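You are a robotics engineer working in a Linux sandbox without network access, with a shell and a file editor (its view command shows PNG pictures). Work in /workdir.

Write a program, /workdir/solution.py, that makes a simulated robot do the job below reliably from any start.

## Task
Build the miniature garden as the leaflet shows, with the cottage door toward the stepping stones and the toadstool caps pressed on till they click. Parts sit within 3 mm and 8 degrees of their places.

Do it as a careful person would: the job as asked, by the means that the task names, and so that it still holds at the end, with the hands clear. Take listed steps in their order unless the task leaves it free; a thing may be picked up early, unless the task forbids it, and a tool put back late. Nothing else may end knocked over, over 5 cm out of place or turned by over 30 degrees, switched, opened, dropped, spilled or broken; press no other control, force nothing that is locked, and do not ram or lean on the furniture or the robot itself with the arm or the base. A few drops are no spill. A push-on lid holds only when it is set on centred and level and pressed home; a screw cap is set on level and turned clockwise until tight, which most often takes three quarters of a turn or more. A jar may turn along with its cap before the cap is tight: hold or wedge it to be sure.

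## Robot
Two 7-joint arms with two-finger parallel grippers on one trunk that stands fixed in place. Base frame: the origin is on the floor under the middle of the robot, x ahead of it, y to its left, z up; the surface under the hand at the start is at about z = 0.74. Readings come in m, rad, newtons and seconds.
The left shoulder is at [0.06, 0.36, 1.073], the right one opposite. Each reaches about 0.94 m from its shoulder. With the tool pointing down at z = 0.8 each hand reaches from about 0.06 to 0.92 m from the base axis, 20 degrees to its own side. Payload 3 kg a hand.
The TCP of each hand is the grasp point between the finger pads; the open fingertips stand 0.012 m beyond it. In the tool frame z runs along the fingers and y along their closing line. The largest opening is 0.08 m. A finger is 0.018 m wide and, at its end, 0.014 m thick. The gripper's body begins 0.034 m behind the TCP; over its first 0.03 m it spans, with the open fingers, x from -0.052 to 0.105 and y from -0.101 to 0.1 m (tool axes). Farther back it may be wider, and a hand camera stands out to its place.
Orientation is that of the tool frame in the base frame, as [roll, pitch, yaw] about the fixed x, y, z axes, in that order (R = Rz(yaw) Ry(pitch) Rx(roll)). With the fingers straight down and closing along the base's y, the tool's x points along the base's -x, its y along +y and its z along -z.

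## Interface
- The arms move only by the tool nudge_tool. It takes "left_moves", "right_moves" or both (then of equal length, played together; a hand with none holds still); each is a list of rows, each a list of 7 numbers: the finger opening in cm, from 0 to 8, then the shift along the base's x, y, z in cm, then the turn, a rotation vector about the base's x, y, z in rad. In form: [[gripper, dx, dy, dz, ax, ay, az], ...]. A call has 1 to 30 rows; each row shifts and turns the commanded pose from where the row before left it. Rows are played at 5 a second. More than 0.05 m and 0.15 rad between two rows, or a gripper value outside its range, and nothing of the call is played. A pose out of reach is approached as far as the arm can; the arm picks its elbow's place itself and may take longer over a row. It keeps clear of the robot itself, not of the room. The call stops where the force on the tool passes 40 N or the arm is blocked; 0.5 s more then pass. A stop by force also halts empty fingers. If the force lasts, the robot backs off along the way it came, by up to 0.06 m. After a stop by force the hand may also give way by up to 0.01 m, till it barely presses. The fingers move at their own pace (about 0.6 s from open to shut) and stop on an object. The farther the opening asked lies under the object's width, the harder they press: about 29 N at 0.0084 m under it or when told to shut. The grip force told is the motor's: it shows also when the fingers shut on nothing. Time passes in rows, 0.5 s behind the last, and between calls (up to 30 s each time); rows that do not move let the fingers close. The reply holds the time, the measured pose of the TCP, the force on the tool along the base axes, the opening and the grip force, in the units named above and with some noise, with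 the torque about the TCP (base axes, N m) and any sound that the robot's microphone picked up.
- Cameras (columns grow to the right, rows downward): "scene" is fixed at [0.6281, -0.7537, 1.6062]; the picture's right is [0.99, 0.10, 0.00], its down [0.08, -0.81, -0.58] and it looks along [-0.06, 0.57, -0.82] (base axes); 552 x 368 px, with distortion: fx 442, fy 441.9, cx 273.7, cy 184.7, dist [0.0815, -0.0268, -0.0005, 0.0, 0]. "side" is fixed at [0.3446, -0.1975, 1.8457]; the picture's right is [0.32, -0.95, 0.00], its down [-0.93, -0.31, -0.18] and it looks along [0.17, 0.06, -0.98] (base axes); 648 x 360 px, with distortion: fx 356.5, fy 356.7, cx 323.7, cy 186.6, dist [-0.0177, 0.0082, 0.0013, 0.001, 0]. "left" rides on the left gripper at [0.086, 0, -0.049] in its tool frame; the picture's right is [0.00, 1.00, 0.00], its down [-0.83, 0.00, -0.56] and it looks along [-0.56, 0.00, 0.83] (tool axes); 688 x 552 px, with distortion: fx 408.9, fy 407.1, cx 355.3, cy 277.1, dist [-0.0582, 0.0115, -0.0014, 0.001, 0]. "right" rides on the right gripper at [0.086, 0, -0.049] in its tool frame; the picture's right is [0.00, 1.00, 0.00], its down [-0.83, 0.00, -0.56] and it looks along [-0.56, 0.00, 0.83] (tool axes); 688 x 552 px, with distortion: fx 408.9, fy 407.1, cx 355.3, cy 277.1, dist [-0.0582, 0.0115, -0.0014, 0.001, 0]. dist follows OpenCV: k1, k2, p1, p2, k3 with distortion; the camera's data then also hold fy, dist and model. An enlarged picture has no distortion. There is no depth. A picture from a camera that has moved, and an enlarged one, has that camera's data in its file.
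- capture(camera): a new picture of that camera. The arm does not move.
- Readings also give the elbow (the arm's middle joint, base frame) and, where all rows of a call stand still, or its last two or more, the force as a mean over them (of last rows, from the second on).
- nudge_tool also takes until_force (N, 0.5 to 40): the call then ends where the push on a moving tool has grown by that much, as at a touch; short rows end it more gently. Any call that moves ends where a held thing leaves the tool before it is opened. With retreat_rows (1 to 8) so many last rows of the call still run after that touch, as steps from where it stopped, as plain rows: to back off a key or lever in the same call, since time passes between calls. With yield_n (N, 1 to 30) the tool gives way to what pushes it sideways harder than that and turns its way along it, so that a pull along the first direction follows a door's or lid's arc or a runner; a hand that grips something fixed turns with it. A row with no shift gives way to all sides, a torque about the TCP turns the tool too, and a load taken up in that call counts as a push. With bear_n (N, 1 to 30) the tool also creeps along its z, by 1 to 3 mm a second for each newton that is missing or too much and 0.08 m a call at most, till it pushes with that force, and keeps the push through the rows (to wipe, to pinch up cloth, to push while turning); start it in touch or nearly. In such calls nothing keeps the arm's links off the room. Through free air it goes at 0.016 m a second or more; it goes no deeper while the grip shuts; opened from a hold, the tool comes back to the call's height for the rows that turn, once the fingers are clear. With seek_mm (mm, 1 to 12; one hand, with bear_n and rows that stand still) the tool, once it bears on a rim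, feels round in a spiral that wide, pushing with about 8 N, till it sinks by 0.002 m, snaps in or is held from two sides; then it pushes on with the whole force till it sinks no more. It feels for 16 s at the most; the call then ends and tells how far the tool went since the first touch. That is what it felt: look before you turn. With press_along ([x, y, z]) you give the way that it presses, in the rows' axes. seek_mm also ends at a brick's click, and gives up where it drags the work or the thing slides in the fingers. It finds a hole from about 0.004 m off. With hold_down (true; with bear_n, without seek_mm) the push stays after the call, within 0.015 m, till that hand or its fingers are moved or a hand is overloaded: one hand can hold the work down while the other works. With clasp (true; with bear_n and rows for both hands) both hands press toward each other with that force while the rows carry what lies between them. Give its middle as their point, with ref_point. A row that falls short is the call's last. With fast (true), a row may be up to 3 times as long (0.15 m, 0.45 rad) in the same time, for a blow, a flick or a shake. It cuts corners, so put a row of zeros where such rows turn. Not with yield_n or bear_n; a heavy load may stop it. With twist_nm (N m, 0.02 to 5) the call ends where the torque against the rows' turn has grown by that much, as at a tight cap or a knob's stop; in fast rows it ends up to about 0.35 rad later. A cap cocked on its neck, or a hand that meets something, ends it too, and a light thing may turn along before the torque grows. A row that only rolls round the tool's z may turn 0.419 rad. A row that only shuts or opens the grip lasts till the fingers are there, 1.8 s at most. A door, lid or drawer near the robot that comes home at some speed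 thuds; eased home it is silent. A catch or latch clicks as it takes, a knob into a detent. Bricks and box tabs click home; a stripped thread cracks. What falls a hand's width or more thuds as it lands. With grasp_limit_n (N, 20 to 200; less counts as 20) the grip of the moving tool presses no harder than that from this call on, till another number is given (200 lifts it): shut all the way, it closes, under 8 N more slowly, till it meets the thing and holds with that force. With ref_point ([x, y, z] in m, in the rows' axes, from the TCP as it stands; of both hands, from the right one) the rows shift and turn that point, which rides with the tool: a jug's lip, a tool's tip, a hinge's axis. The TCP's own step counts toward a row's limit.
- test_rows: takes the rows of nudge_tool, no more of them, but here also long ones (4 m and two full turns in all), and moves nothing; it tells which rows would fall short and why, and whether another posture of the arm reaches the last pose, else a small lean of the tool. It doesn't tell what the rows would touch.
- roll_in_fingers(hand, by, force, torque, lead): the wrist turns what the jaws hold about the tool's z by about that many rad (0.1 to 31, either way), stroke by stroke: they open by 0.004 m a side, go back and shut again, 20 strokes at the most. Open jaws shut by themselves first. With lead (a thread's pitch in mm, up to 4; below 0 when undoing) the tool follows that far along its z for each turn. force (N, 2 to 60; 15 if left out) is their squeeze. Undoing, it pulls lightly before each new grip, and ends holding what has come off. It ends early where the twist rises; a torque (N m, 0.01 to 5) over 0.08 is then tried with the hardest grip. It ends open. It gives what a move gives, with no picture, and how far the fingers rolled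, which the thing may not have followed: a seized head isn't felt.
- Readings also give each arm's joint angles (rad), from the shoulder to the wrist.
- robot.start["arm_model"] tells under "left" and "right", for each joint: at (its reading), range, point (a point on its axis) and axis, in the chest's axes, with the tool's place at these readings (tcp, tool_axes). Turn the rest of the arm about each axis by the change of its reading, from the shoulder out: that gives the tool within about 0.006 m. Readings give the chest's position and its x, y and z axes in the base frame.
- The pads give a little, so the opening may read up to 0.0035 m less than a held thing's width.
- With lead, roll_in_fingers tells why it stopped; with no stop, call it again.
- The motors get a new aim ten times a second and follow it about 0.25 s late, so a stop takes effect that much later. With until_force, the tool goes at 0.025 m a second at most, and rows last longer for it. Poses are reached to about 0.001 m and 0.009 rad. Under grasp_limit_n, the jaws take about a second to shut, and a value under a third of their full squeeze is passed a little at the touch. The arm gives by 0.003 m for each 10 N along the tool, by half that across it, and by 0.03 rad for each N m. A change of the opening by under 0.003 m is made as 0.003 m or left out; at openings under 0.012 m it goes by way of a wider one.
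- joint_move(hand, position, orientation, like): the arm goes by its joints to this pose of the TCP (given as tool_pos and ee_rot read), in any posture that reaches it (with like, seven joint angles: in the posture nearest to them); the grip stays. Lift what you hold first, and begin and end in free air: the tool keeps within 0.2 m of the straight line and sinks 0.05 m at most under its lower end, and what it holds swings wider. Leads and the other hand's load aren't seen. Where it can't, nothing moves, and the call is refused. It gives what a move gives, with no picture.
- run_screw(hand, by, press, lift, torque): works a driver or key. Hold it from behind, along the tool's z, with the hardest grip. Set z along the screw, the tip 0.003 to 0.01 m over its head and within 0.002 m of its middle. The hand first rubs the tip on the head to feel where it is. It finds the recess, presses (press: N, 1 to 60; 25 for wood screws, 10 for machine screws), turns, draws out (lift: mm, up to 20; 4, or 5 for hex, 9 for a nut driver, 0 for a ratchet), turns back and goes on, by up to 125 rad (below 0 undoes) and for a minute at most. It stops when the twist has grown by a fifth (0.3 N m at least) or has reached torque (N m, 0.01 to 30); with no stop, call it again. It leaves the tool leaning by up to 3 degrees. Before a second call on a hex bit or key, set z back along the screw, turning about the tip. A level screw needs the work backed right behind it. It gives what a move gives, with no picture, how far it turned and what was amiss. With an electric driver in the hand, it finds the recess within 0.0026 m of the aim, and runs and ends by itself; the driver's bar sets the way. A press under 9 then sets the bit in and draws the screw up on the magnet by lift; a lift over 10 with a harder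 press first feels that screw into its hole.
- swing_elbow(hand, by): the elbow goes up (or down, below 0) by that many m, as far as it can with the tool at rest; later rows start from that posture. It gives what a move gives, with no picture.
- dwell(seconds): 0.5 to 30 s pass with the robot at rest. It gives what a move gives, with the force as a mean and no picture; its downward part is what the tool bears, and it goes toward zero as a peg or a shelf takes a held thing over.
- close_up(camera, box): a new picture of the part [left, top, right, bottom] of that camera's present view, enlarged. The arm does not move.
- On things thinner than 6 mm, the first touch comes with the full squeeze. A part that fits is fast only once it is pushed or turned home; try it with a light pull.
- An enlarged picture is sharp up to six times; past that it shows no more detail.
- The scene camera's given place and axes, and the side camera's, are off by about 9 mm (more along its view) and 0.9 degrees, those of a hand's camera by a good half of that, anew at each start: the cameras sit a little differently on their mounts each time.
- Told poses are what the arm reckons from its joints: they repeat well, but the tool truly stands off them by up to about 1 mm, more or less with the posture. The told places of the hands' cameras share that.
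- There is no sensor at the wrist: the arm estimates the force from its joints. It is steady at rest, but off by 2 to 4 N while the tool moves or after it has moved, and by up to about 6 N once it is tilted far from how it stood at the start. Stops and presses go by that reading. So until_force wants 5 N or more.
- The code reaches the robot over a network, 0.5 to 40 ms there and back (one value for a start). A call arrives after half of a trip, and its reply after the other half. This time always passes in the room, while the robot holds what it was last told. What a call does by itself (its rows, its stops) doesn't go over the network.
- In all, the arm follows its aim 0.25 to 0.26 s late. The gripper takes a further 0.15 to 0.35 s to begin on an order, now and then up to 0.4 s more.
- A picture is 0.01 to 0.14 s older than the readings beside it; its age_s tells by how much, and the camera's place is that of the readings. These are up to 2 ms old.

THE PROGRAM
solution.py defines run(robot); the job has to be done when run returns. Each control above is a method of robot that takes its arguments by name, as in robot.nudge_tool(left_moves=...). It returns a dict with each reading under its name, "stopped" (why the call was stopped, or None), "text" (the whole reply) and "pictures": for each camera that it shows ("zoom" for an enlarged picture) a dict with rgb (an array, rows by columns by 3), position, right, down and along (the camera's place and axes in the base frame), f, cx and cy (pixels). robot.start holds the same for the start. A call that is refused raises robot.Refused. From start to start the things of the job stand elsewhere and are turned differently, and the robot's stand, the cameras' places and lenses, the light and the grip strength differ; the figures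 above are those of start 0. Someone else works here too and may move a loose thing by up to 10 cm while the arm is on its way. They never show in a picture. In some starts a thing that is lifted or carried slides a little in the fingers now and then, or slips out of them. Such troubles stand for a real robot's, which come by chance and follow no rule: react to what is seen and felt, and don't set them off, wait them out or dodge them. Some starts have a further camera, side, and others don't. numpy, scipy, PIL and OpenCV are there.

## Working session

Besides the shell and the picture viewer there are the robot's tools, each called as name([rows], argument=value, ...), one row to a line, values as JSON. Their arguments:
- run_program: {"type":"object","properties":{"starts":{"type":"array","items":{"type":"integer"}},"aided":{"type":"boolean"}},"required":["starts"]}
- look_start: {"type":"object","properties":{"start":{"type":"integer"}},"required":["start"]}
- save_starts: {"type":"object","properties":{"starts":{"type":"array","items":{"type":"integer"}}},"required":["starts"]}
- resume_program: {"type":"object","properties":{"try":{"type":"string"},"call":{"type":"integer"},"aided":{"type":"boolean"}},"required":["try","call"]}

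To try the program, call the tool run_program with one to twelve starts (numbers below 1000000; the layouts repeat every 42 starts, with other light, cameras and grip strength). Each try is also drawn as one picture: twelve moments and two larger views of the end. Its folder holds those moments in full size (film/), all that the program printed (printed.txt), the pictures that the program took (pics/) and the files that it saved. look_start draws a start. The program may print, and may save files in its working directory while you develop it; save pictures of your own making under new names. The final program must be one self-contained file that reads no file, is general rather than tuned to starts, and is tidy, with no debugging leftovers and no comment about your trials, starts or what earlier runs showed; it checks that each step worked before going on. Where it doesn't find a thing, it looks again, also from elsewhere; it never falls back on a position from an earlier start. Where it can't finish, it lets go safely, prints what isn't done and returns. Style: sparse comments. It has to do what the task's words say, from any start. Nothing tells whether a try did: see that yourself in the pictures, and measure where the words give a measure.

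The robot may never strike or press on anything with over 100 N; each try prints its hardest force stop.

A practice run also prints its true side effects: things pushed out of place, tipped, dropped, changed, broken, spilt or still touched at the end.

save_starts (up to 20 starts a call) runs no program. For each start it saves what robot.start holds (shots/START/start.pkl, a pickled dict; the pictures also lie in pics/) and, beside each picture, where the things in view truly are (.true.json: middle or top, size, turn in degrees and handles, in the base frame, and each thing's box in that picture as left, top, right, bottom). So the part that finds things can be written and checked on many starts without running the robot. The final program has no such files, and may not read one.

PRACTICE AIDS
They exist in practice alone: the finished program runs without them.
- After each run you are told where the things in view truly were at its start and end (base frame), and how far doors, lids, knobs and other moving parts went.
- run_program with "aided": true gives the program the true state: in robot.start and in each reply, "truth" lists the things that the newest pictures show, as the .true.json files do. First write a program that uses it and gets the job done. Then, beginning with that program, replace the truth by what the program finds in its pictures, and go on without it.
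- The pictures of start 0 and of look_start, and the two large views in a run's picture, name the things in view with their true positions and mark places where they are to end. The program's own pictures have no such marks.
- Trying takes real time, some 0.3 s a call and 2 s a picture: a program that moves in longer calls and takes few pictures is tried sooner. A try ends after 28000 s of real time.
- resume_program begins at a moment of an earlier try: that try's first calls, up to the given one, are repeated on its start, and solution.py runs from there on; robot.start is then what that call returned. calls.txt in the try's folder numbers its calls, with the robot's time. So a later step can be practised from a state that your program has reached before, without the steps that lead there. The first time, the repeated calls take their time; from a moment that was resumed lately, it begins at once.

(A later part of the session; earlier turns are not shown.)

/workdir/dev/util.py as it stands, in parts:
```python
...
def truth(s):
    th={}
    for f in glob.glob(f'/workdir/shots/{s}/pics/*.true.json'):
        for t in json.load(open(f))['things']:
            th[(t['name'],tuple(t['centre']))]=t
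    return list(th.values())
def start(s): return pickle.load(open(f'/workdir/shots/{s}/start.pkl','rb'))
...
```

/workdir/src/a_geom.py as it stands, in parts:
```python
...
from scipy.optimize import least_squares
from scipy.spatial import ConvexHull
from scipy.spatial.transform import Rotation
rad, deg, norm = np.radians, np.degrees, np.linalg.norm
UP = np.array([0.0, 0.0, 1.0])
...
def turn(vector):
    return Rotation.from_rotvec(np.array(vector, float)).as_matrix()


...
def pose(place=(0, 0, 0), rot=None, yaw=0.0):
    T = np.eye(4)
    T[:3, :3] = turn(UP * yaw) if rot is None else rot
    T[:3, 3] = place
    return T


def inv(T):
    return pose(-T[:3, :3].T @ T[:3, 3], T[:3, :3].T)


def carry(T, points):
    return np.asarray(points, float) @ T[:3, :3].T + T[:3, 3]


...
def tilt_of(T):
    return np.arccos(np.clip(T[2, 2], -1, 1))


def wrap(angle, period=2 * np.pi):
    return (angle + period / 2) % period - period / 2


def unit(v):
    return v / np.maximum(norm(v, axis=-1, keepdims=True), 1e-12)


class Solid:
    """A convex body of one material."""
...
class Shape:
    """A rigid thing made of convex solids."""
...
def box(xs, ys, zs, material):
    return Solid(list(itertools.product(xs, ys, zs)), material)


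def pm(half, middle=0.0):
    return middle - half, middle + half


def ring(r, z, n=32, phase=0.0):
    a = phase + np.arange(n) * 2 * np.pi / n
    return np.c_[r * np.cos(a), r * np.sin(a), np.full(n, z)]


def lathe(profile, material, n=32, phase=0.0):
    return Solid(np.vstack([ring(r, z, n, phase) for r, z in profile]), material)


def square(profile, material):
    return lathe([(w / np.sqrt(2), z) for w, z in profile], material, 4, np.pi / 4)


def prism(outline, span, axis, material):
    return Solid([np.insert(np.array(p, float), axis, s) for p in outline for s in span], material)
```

View /tmp/m.png

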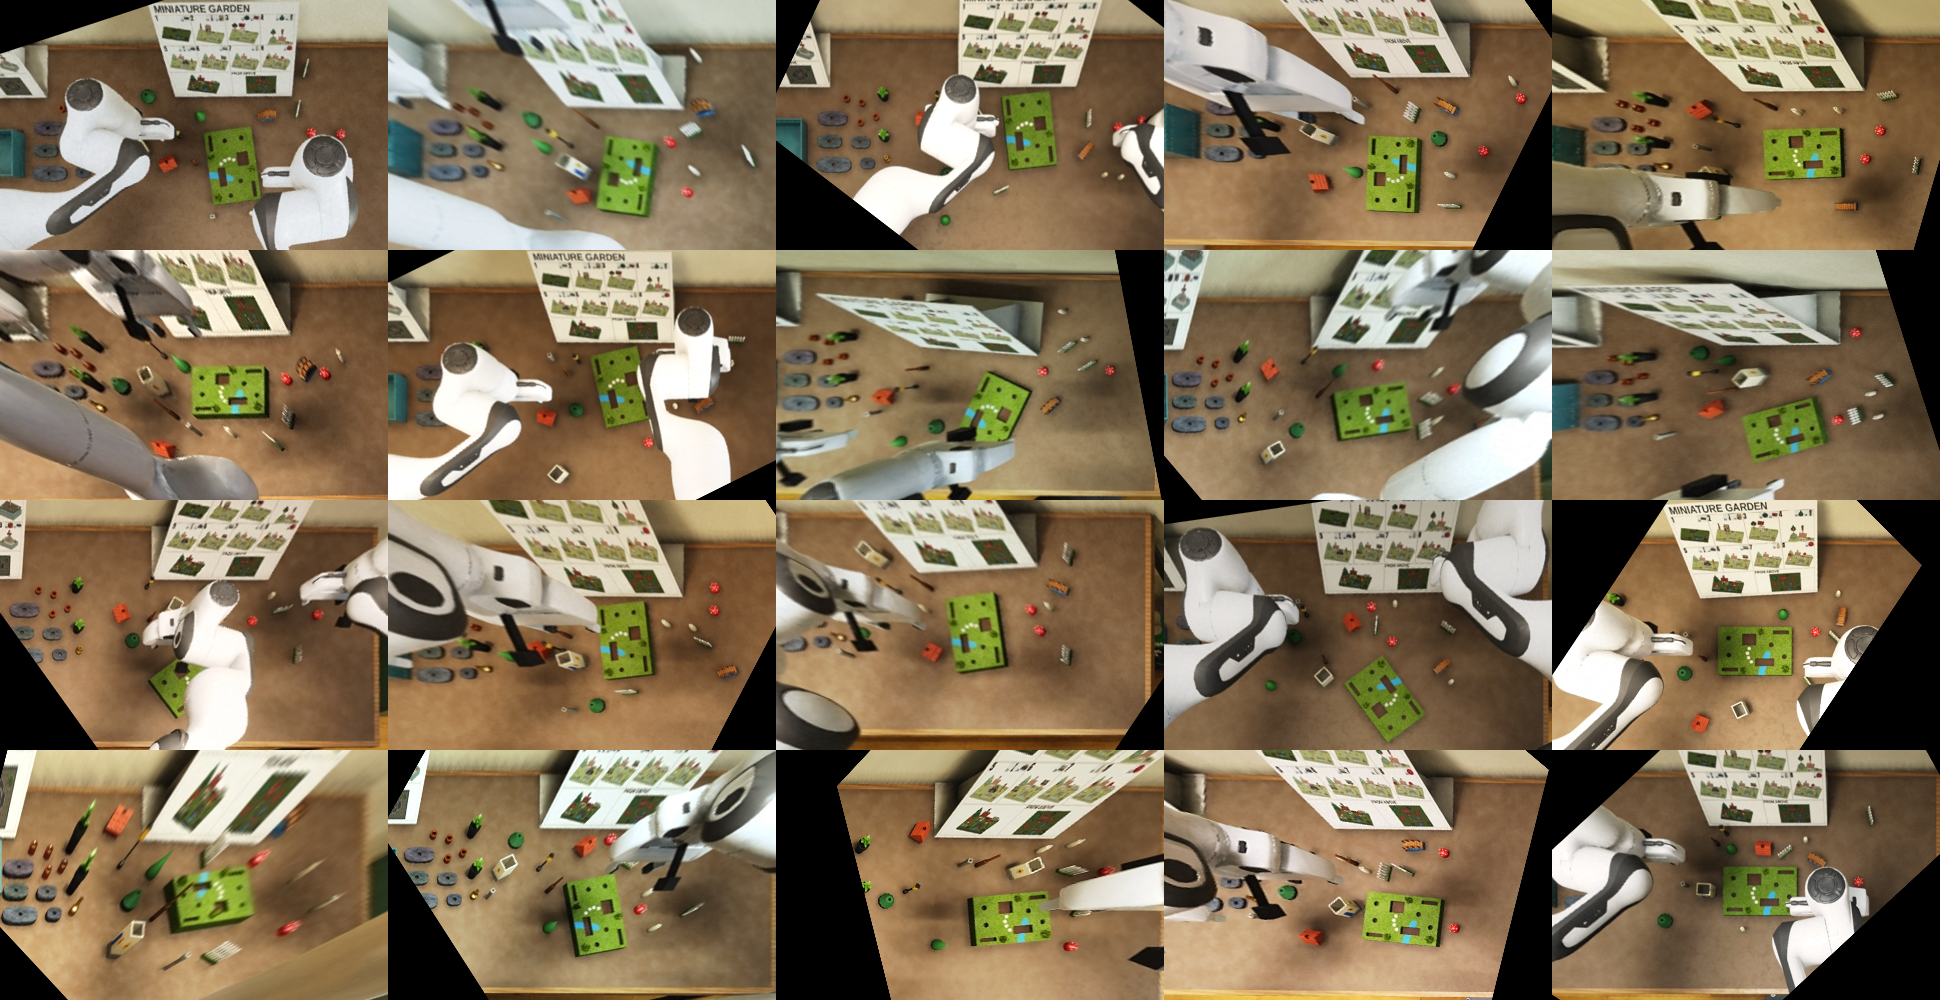

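```bash
cd /workdir/src; cat > b_kit.py <<'EOF'


# ---------------------------------------------------------------- the kit

LAWN, FLOOR = 17.5, 10.0
HOLES = [(-94, 45), (-92, -15), (58, 22), (104, -20)]
SLOTS = [(-20, 40, 49, 41), (35, -40, 67, 27), (-88, -66, 57, 13), (92, 66, 57, 13)]
STONES = [(-20, 8), (-26, -8), (-22, -24), (-12, -39)]
BUSHES = [(22, 68, 12), (-41, -69, 12), (108, -64, 15)]


def scalloped(profile, material):
    rings = [(ring(out, z, 12), ring(dent, z, 12, np.pi / 12), z) for out, dent, z in profile]
    return [Solid([p for out, dent, z in rings for p in (out[k], dent[k], dent[k - 1], (0, 0, z))], material)
            for k in range(12)]


def cottage_solids():
    arch = [(-10 + 7 * np.cos(a), 31.3 + 4.5 * np.sin(a)) for a in np.linspace(0, np.pi, 7)]
    solids = [box(pm(24), pm(20), (1, 12), "grey"), box(pm(23), pm(19), (0, 1), "grey"),
              prism([(-17, 12), (-3, 12)] + arch, (-20.6, -20), 1, "door"),
              box(pm(6, 11), (-20.5, -20), (26, 38.5), "yellow")]
    for s in (-1, 1):
        solids += [box(pm(23.95), (s * 19.95, s * 16.4), (12, 51.7), "cream"),
                   box((s * 23.95, s * 20.4), pm(19.95), (12, 51.7), "cream"),
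                   box((s * 24, s * 24.5), pm(6), (26, 38.5), "yellow")]
    return solids


def roof_solids():
    gable = [(-25, 7.1), (25, 7.1), (-25, 11), (25, 11), (0, 30.9)]
    solids = [box(pm(20), pm(16), (0, 7.1), "tile")]
    for s in (-1, 1):
        solids += [prism(gable, (s * 5.75, s * 26.95), 0, "tile"),
                   prism([(s * 25, 7.1), (s * 25, 11), (s * 5.75, 7.1), (s * 5.75, 26.3)], pm(5.75), 0, "tile")]
    return solids


def bridge_solids():
    def rail(x):
        return 33.5 - 6.5 * (x / 27) ** 2

    def deck(x):
        return 20.4 - 9.4 * (x / 33) ** 2

    planks, rails = np.linspace(-33, 33, 10), np.linspace(-28.3, 28.3, 7)
    solids = [box(pm(33), pm(13), (1, 7.5), "blue"), box(pm(32), pm(12), (0, 1), "blue")]
    solids += [prism([(x, deck(x) - d) for x in ends for d in (0, 2.6)], pm(13), 1, "plank")
               for ends in zip(planks, planks[1:])]
    for y in pm(11.5):
        solids += [box(pm(1.45, x), pm(1.45, y), (deck(x) - 1, rail(x)), "rail") for x in (-26, -9, 9, 26)]
        solids += [Solid([(x, y + u, rail(x) + v) for x in ends for u, v, _ in ring(1.55, 0, 10)], "rail")
                   for ends in zip(rails, rails[1:])]
    return solids


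def fence_solids():
    solids = [box(pm(28), pm(6), (1, 7.5), "grass"), box(pm(27), pm(5), (0, 1), "grass")]
    solids += [prism([(x - 3, 7.5), (x + 3, 7.5), (x - 3, 33.5), (x + 3, 33.5), (x, 37.4)], pm(1.9), 1, "white")
               for x in (np.arange(6) - 2.5) * 9.6]
    return solids + [box(pm(24), pm(0.9), pm(1.5, z), "white") for z in (15, 28)]


class Kind:
    """A kind of part.

    period: the turn after which it looks the same (0: round); keyed: whether its turn matters in the garden.
    grips: (directions of the closing line in degrees, width, heights of the pads, shifts across, penalty).
    entry: how far it sinks from first touch to its seat.
    """

    def __init__(self, name, solids, period, keyed, entry, grips):
        self.name, self.shape, self.keyed, self.entry, self.grips = name, Shape(solids), keyed, entry, grips
        self.period = rad(period)
        self.cloud = skin(self.shape, 4.0)
        self.span = norm(self.shape.points[:, :2], axis=1).max()


def skin(shape, spacing):
    """Points spread over the convex hull of a shape."""
    points = [shape.points[ConvexHull(shape.points).vertices]]
    for a, b, c in shape.points[ConvexHull(shape.points).simplices]:
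        n = int(max(norm(b - a), norm(c - a), norm(c - b)) / spacing * 2) + 1
        u, v = np.nonzero(np.add.outer(np.arange(n + 1), np.arange(n + 1)) <= n)
        points.append(a + np.outer(u, b - a) / n + np.outer(v, c - a) / n)
    points = np.vstack(points)
    return points[np.unique((points / spacing).round(), axis=0, return_index=True)[1]]


ANY, SQUARE, ACROSS, ALONG = range(0, 360, 10), range(0, 360, 90), (90, 270), (0, 180)
TRUNK = Kind("fir trunk", [lathe([(7, 0), (8, 1), (8, 8), (7.5, 30)], "bark"),
                           lathe([(4, 30), (4, 66), (2.5, 68)], "bark")],
             0, False, 7.5, [(ANY, 8, (46,), (0,), 0)])
COTTAGE = Kind("cottage", cottage_solids(), 360, True, 7.5,
               [(ACROSS, 40, (41,), (0,), 0), (ALONG, 48, (43,), (0,), 0.3)])
TIER = Kind("lower fir tier", scalloped([(26.9, 25.1, 0), (26.9, 25.1, 8.8), (12, 12, 23.8)], "darkfir")
            + [lathe([(4.5, 23), (4.5, 23.82)], "black")],
            30, False, 38, [(range(15, 360, 30), 52, (10.5, 12, 13.5), (0,), 0)])
ROOF = Kind("cottage roof", roof_solids(), 180, True, 7,
            [(ALONG, 54, (18,), (0,), 0), (ACROSS, 50, (11.5, 14), (0,), 3)])
TOP = Kind("fir top", scalloped([(19.65, 18.5, 0), (19.65, 18.6, 8.3), (10.4, 10.2, 20)], "fir")
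           + [lathe([(10.4, 20), (0.1, 41.8)], "fir", 24)],
           30, False, 14, [(range(15, 360, 30), 38, (10.5, 12, 13.5), (0,), 0)])
CHIMNEY = Kind("chimney", [square([(8.6, 0), (10.6, 1), (10.6, 29.1)], "grey"),
                           square([(14, 29.1), (14, 37.7)], "stone"), lathe([(3.8, 37), (3.8, 37.8)], "black")],
               90, True, 16, [(SQUARE, 14, (33,), (0,), 0)])
LAMP = Kind("lamp post", [lathe([(7, 0), (8, 1), (8, 9), (3, 14)], "black"), lathe([(3, 14), (3, 44.5)], "black"),
                          square([(12.6, 44.5), (12.6, 58)], "yellow"), square([(14.9, 58), (2.8, 66)], "black")],
            90, True, 7.5, [(SQUARE, 15, (47,), (0,), 0)])
BRIDGE = Kind("footbridge", bridge_solids(), 180, True, 7.5, [(ACROSS, 26, (26.5,), (0,), 0)])
FENCE = Kind("picket fence", fence_solids(), 180, True, 7.5,
             [(ACROSS, 4, (26,), (0, -10, 10, -19, 19), 0), (ALONG, 54, (25,), (0,), 2)])
STEM = Kind("toadstool stem", [lathe([(7, 0), (8, 1), (8, 9)], "cream"), lathe([(8, 9), (8.5, 14.3), (6, 28)], "cream"),
                               lathe([(3, 28), (3, 33), (1.8, 34.8)], "cream")],
            0, False, 7.5, [(ANY, 17, (18.5, 21), (0,), 0)])
CAP = Kind("toadstool cap", [lathe([(16, 0), (16, 8.8), (14.2, 12), (11.1, 15.3), (6, 17.6), (0.5, 18.5)], "red")],
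           0, False, 7, [(ANY, 32, (10.5, 12, 13.5), (0,), 0)])

# The leaflet's order: kind, seat in the base's frame, and the earlier step that it rests on.
STEPS = [(TRUNK, (-94, 45, FLOOR), None), (COTTAGE, (-20, 40, FLOOR), None),
         (TIER, (-94, 45, 40), 0), (ROOF, (-20, 40, 55), 1),
         (TOP, (-94, 45, 64), 0), (CHIMNEY, (-20, 40, 70), 3),
         (LAMP, (104, -20, FLOOR), None), (BRIDGE, (35, -40, FLOOR), None),
         (FENCE, (-88, -66, FLOOR), None), (FENCE, (92, 66, FLOOR), None),
         (STEM, (-92, -15, FLOOR), None), (STEM, (58, 22, FLOOR), None),
         (CAP, (-92, -15, 38), 10), (CAP, (58, 22, 38), 11)]
KINDS = list(dict.fromkeys(kind for kind, _, _ in STEPS))

SLAB = Shape([box(pm(130), pm(85), (0, LAWN), "grass")])
SHRUBS = Shape([Solid(np.vstack([ring(r + 1, LAWN, 10), ring(r, LAWN + 7, 10), ring(r / 2, LAWN + 11, 10)]) + (x, y, 0),
                      "grass") for x, y, r in BUSHES])
BASE_CLOUD = np.vstack([ring(r * k, LAWN + h, 10) + (x, y, 0) for x, y, r in BUSHES for k, h in ((1, 1), (0.5, 6))])

# The leaflet's frame: on the table under the middle of its front edge, x pointing behind it.
LEAN = np.array([0.5, 0, 0.866])
BOARD = Shape([prism([(0, 5), (4, 2.5), (148.5, 262.2), (152.5, 259.7)], pm(210), 1, "white")])
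STAND = Shape([box((2, 200), pm(210), (0, 4), "white"), prism([(4, 4), (200, 4), (120, 205)], pm(8), 1, "white")])
LEAFLET_CLOUD = np.vstack([skin(Shape([s]), 8.0) for s in BOARD.solids + STAND.solids])
LEAFLET_DEPTH = 215
EOF
cat > d_arm.py <<'EOF'


# ---------------------------------------------------------------- arms

DOWN = np.diag([-1.0, 1.0, -1.0])
LENS = pose((86.3, 0, -48.5), np.array([[0, 1, 0], [-0.8273, 0, -0.5618], [-0.5618, 0, 0.8273]]).T)
LENS[:3, :3] = Rotation.from_matrix(LENS[:3, :3]).as_matrix()
PAD_AHEAD = 3.6
# Boxes in the tool frame (x, y, z ranges); a finger's y counts outward from its pad's face.
FINGER = np.array([[pm(9), (0, 14), (-5, 12)], [pm(10), (8, 21), (-14, -5)], [pm(10.5), (13, 26.5), (-34, -14)]])
BODY = np.array([[pm(21), pm(103), (-60, -34)], [pm(27), pm(105), (-128, -60)], [(-53, -20), pm(18), (-81, -43)],
                 [(78, 112), pm(14), (-81, -46)], [(20, 85), pm(7), (-98, -66)],
                 [pm(46), pm(33), (-260, -90)], [pm(33), pm(46), (-260, -90)], [pm(30), pm(92), (-158, -110)]])


def hand_rot(yaw, pitch=0.0, roll=0.0):
    """Fingers down, turned by yaw; pitch swings them about their closing line, toward the camera's side if above 0."""
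    return turn(UP * yaw) @ turn((roll, 0, 0)) @ turn((0, pitch, 0)) @ DOWN


def corners(boxes):
    return np.array([p for b in boxes for p in itertools.product(*b)], float)


def box_distance(points, boxes):
    best = np.full(points[0].shape, np.inf, np.float32)
    for b in np.asarray(boxes, np.float32):
        squared = sum(np.maximum(abs(p - (lo + hi) / 2) - (hi - lo) / 2, 0) ** 2 for p, (lo, hi) in zip(points, b))
        np.minimum(best, squared, out=best)
    return np.sqrt(best)


def fingers_shape(opening, swell=0.0):
    half, solids = opening / 2, []
    for s in (-1, 1):
        solids += [box(pm(9 + swell), (s * (half - swell), s * (half + 14.5 + swell)), (-5.5 - swell, 12.3 + swell), "black"),
                   prism([(s * (half + y), z) for y, z in ((7 - swell, -4), (15 + swell, -4), (19 - swell, -23),
                                                           (27 + swell, -23))], pm(10.5 + swell), 0, "white"),
                   box(pm(10.5 + swell), (s * (half + 13 - swell), s * (half + 27 + swell)), (-36, -22), "white")]
    return Shape(solids)


class Chain:
    """The kinematics of one arm, for many poses at once."""

    def __init__(self, model, chest):
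        self.rest, self.limits = np.array(model["at"]), np.array(model["range"])
        self.points = carry(chest, np.array(model["point"]) * 1000)
        self.axes = unit(np.array(model["axis"])) @ chest[:3, :3].T
        axes = Rotation.from_matrix(np.array(model["tool_axes"]).T).as_matrix()
        self.tool = chest @ pose(np.array(model["tcp"]) * 1000, axes)
        self.shoulder, self.sense = self.points[0], np.sign(self.axes[0, 2])

    def forward(self, q):
        R, t = np.tile(np.eye(3), (len(q), 1, 1)), np.zeros((len(q), 3))
        points, axes = [], []
        for point, axis, angle in zip(self.points, self.axes, (q - self.rest).T):
            points.append(R @ point + t)
            axes.append(R @ axis)
            R = R @ turn(np.outer(angle, axis))
            t = points[-1] - R @ point
        return R @ self.tool[:3, :3], R @ self.tool[:3, 3] + t, np.stack(points, 1), np.stack(axes, 1)

    def split(self, tools):
        """Bearing from the shoulder, lean of the tool, and its turn as the last joint would have to make it."""
        wrist = tools[:, :3, 3] - 210 * tools[:, :3, 2] - self.shoulder
        bearing = np.arctan2(wrist[:, 1], wrist[:, 0])
        z = tools[:, :3, 2]
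        lean = unit(np.cross(-UP, z)) * np.arccos(np.clip(-z[:, 2:], -1, 1))
        x = np.einsum("nji,nj->ni", turn(lean), tools[:, :3, 0])
        middle = bearing - self.sense * self.limits[6].mean()
        return bearing, lean, middle + wrap(np.arctan2(-x[:, 1], -x[:, 0]) - middle)

    def solve(self, tools):
        """Joint angles with the elbow up, and how far they stay from the arm's limits (below 0: out of reach)."""
        bearing, _, yaw = self.split(tools)
        q = np.tile([0, 0.4, 0, 1.8, 0, 0.9, 0], (len(tools), 1))
        q[:, 0], q[:, 6] = self.sense * bearing, self.sense * (bearing - yaw)
        ease = np.array([1, 1, 0.15, 1, 1, 1, 1])
        for _ in range(25):
            R, p, points, axes = self.forward(q)
            miss = np.c_[(tools[:, :3, 3] - p) / 300, Rotation.from_matrix(tools[:, :3, :3] @ R.transpose(0, 2, 1)).as_rotvec()]
            J = np.concatenate([np.cross(axes, p[:, None] - points) / 300, axes], 2) * ease[:, None]
            step = ease * (J @ np.linalg.solve(J.transpose(0, 2, 1) @ J + 1e-3 * np.eye(6), miss[..., None]))[..., 0]
            q += step / np.maximum(1, abs(step).max(1, keepdims=True) / 0.4)
            q[:, 3] = np.maximum(q[:, 3], 0.5)
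        slack = np.minimum(q - self.limits[:, 0], self.limits[:, 1] - q).min(1) - 0.08
        slack = np.minimum(slack, q[:, 3] - 0.58)
        return q, np.where(norm(miss, axis=1) < 0.004, slack, -1)

    def balls(self, q):
        """Centres of the balls, 55 mm in radius, that cover the wrist and the forearm."""
        _, _, points, axes = self.forward(q)
        wrist, elbow, side = points[:, 5], points[:, 3], axes[:, 5]
        along = [wrist + (elbow - wrist) * k for k in (0, 0.2, 0.4)]
        return np.stack([*(p + s * side for p in along for s in (-65, 0, 65)), elbow, (wrist + elbow) / 2], 1)

    def between(self, a, b, spacing, angle):
        """Poses from a (left out) to b, turning the way round that the last joint allows."""
        _, lean, yaw = self.split(np.array([a, b]))
        swing = abs(yaw[1] - yaw[0]) + norm(lean[1] - lean[0])
        n = int(max(norm(b[:3, 3] - a[:3, 3]) / spacing, swing / angle)) + 1
        return [pose(a[:3, 3] + k * (b[:3, 3] - a[:3, 3]),
                     turn(lean[0] + k * (lean[1] - lean[0])) @ hand_rot(yaw[0] + k * (yaw[1] - yaw[0])))
                for k in np.arange(1, n + 1) / n]
EOF
cat > e_plan.py <<'EOF'


# ---------------------------------------------------------------- clearance and grasps

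class Room:
    """What the hand must keep off: a cloud of points, the table, the garden's base and the wall behind the leaflet."""

    def __init__(self, table, base, leaflet, clouds):
        self.table, self.base, self.leaflet = table, base, leaflet
        self.cloud = np.vstack([*clouds, carry(base, BASE_CLOUD), carry(leaflet, LEAFLET_CLOUD)]).astype(np.float32)
        self.tree = cKDTree(self.cloud)

    def height(self, points):
        wall = LEAFLET_DEPTH - carry(inv(self.leaflet), points)[..., 0]
        slab = (abs(carry(inv(self.base), points) - SLAB.middle) - SLAB.high + SLAB.middle).max(-1)
        return np.minimum(np.minimum(points[..., 2] - self.table, slab), wall)

    def clearance(self, tools, opening, load=None):
        """For each tool pose the room round the hand, and the gap under the fingertips."""
        opening = np.broadcast_to(opening, len(tools))
        room, gap = np.full(len(tools), 60.0), np.zeros(len(tools))
        boxes = BODY if load is None else np.vstack([BODY, [load]])
        tips = corners(FINGER[:1]) - corners([[pm(1), (0, 0), (0, 1)]])
        for i, (T, half) in enumerate(zip(tools, opening / 2)):
            out = tips + (0, half, 0)
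            gap[i] = self.height(carry(T, np.vstack([out, out * (1, -1, 1)]))).min()
            room[i] = min(room[i], self.height(carry(T, corners(boxes))).min())
            near = self.tree.query_ball_point(carry(T, (15, 0, -100)), 185)
            if near:
                x, y, z = carry(inv(T), self.cloud[near]).T.astype(np.float32)
                room[i] = min(room[i], box_distance((x, y, z), boxes).min(),
                              box_distance((x, abs(y) - np.float32(half), z), FINGER).min())
        return room, gap

    def judge(self, chain, tools, opening, load=None):
        """Room round hand and arm, gap under the fingertips and slack of the joints, for each tool pose."""
        tools = np.array(tools)
        q, slack = chain.solve(tools)
        room, gap, ok = np.full(len(tools), -1.0), np.full(len(tools), -1.0), slack > 0
        if ok.any():
            room[ok], gap[ok] = self.clearance(tools[ok], np.broadcast_to(opening, len(tools))[ok], load)
            balls = chain.balls(q[ok])
            free = np.minimum(self.tree.query(balls, distance_upper_bound=120)[0], self.height(balls)).min(1) - 55
            room[ok] = np.minimum(room[ok], free)
        return room, gap, slack


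class Grasp:
    """The tool's pose in a part's frame. A part that is caught off centre or askew is drawn in as the fingers shut."""

    def __init__(self, tool, width, cost, opening=None, drawn=False):
        self.tool, self.width, self.cost, self.drawn = tool, width, cost, drawn
        self.opening = min(max(width + 10, 16), 80) if opening is None else opening
        self.release = max(width + 6, 14)


def grasps_of(kind, awkward=False):
    found = []
    for directions, width, heights, shifts, penalty in kind.grips:
        for direction, pitch, shift in itertools.product(directions, range(-60, 31, 10), shifts):
            R = hand_rot(rad(direction - 90), rad(pitch))
            sunk = 8.4 * np.cos(rad(pitch)) + 8 * abs(np.sin(rad(pitch)))
            height = next((h for h in heights if h - sunk >= heights[0] - 8.5), heights[-1])
            pads = turn(UP * rad(direction - 90)) @ (shift, 0, height)
            tool = pose(pads - PAD_AHEAD * R[:, 2], R)
            if box_distance(carry(inv(tool), kind.cloud).T, BODY).min() > 4:
                found.append(Grasp(tool, width, penalty + (pitch / 25) ** 2 + abs(pitch) / 30 + abs(shift) / 20))
    return found
EOF
sed -i 's/from scipy.spatial import ConvexHull/from scipy.spatial import ConvexHull, cKDTree/' a_geom.py
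cd ../dev; cat > feas.py <<'EOF'
import sys,time
from util import truth,start
for f in 'a_geom b_kit c_view d_arm e_plan'.split(): exec(open(f'/workdir/src/{f}.py').read())
np.set_printoptions(precision=2,suppress=True,linewidth=200)
def world(s):
    th=truth(s); o=[t for t in th if t['name'] in('plant cup','spout')][0]
    off=np.array(o['centre'][:2])-([0.56,0.395] if o['name']=='spout' else [0.635,0.402])
    P=lambda t: pose((t['centre'][0]*1000,t['centre'][1]*1000,740),yaw=rad(t['yaw']))
    base=P([t for t in th if t['name']=='garden base'][0]); K={k.name:k for k in KINDS}
    d=start(s); chest=pose(np.array(d['chest position'])*1000)
    return base,pose((816+off[0]*1000,-80+off[1]*1000,740)),[(K[t['name']],P(t)) for t in th if t['name'] in K],{h:Chain(d['arm_model'][h],chest) for h in('left','right')}
if __name__=='__main__':
  G={k:grasps_of(k) for k in KINDS}; print({k.name:len(g) for k,g in G.items()})
  for s in map(int,sys.argv[1:]):
    base,leaf,parts,ch=world(s); out=[]; t0=time.time(); loose=list(parts); built=[]
    for kind,seat,on in STEPS:
        i=[j for j,p in enumerate(loose) if p[0] is kind][0]; _,T=loose.pop(i)
        room=Room(740,base,leaf,[carry(t,k.cloud) for k,t in loose+built]); best=None
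        for h,c in ch.items():
            r,g,sl=room.judge(c,[T@x.tool for x in G[kind]],[x.opening for x in G[kind]])
            for j in np.nonzero((r>3)&(g>1))[0]:
                cost=G[kind][j].cost+max(0,10-r[j])/2
                if best is None or cost<best[0]: best=(cost,h,r[j],sl[j],deg(tilt_of((T@G[kind][j].tool)@pose(rot=DOWN))))
        if best is None: out.append('%s NONE %s'%(kind.name,T[:2,3]))
        elif best[0]>2: out.append('%s c%.1f %s r%.0f s%.2f t%.0f'%(kind.name,*best))
        built.append((kind,base@pose(seat)))
    print(s,round(time.time()-t0),*out,sep=' | ')
EOF
time python3 feas.py $(seq 0 19)
```

```text
{'fir trunk': 360, 'cottage': 40, 'lower fir tier': 120, 'cottage roof': 40, 'fir top': 120, 'chimney': 40, 'lamp post': 40, 'footbridge': 20, 'picket fence': 114, 'toadstool stem': 360, 'toadstool cap': 360}
0 | 2 | footbridge c3.4 right r3 s0.76 t0 | picket fence NONE [ 909. -340.]
1 | 2 | cottage roof c3.0 left r28 s0.62 t0 | toadstool stem NONE [ 950. -371.]
2 | 2
3 | 2
4 | 2
5 | 2
6 | 2 | toadstool cap NONE [ 905. -319.]
7 | 2 | cottage c7.2 left r3 s0.28 t40 | toadstool stem NONE [ 928. -299.]
8 | 3
9 | 2
10 | 2 | fir top c2.4 right r8 s0.34 t20
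11 | 2
12 | 2 | cottage NONE [936. 355.] | picket fence c3.4 right r24 s0.20 t30
13 | 3
14 | 2
15 | 2
16 | 3
17 | 2 | cottage roof c3.0 left r16 s0.27 t0
18 | 3 | footbridge NONE [ 804. -159.]
19 | 2
real	0m47.839s
user	0m47.449s
sys	0m0.178s
```

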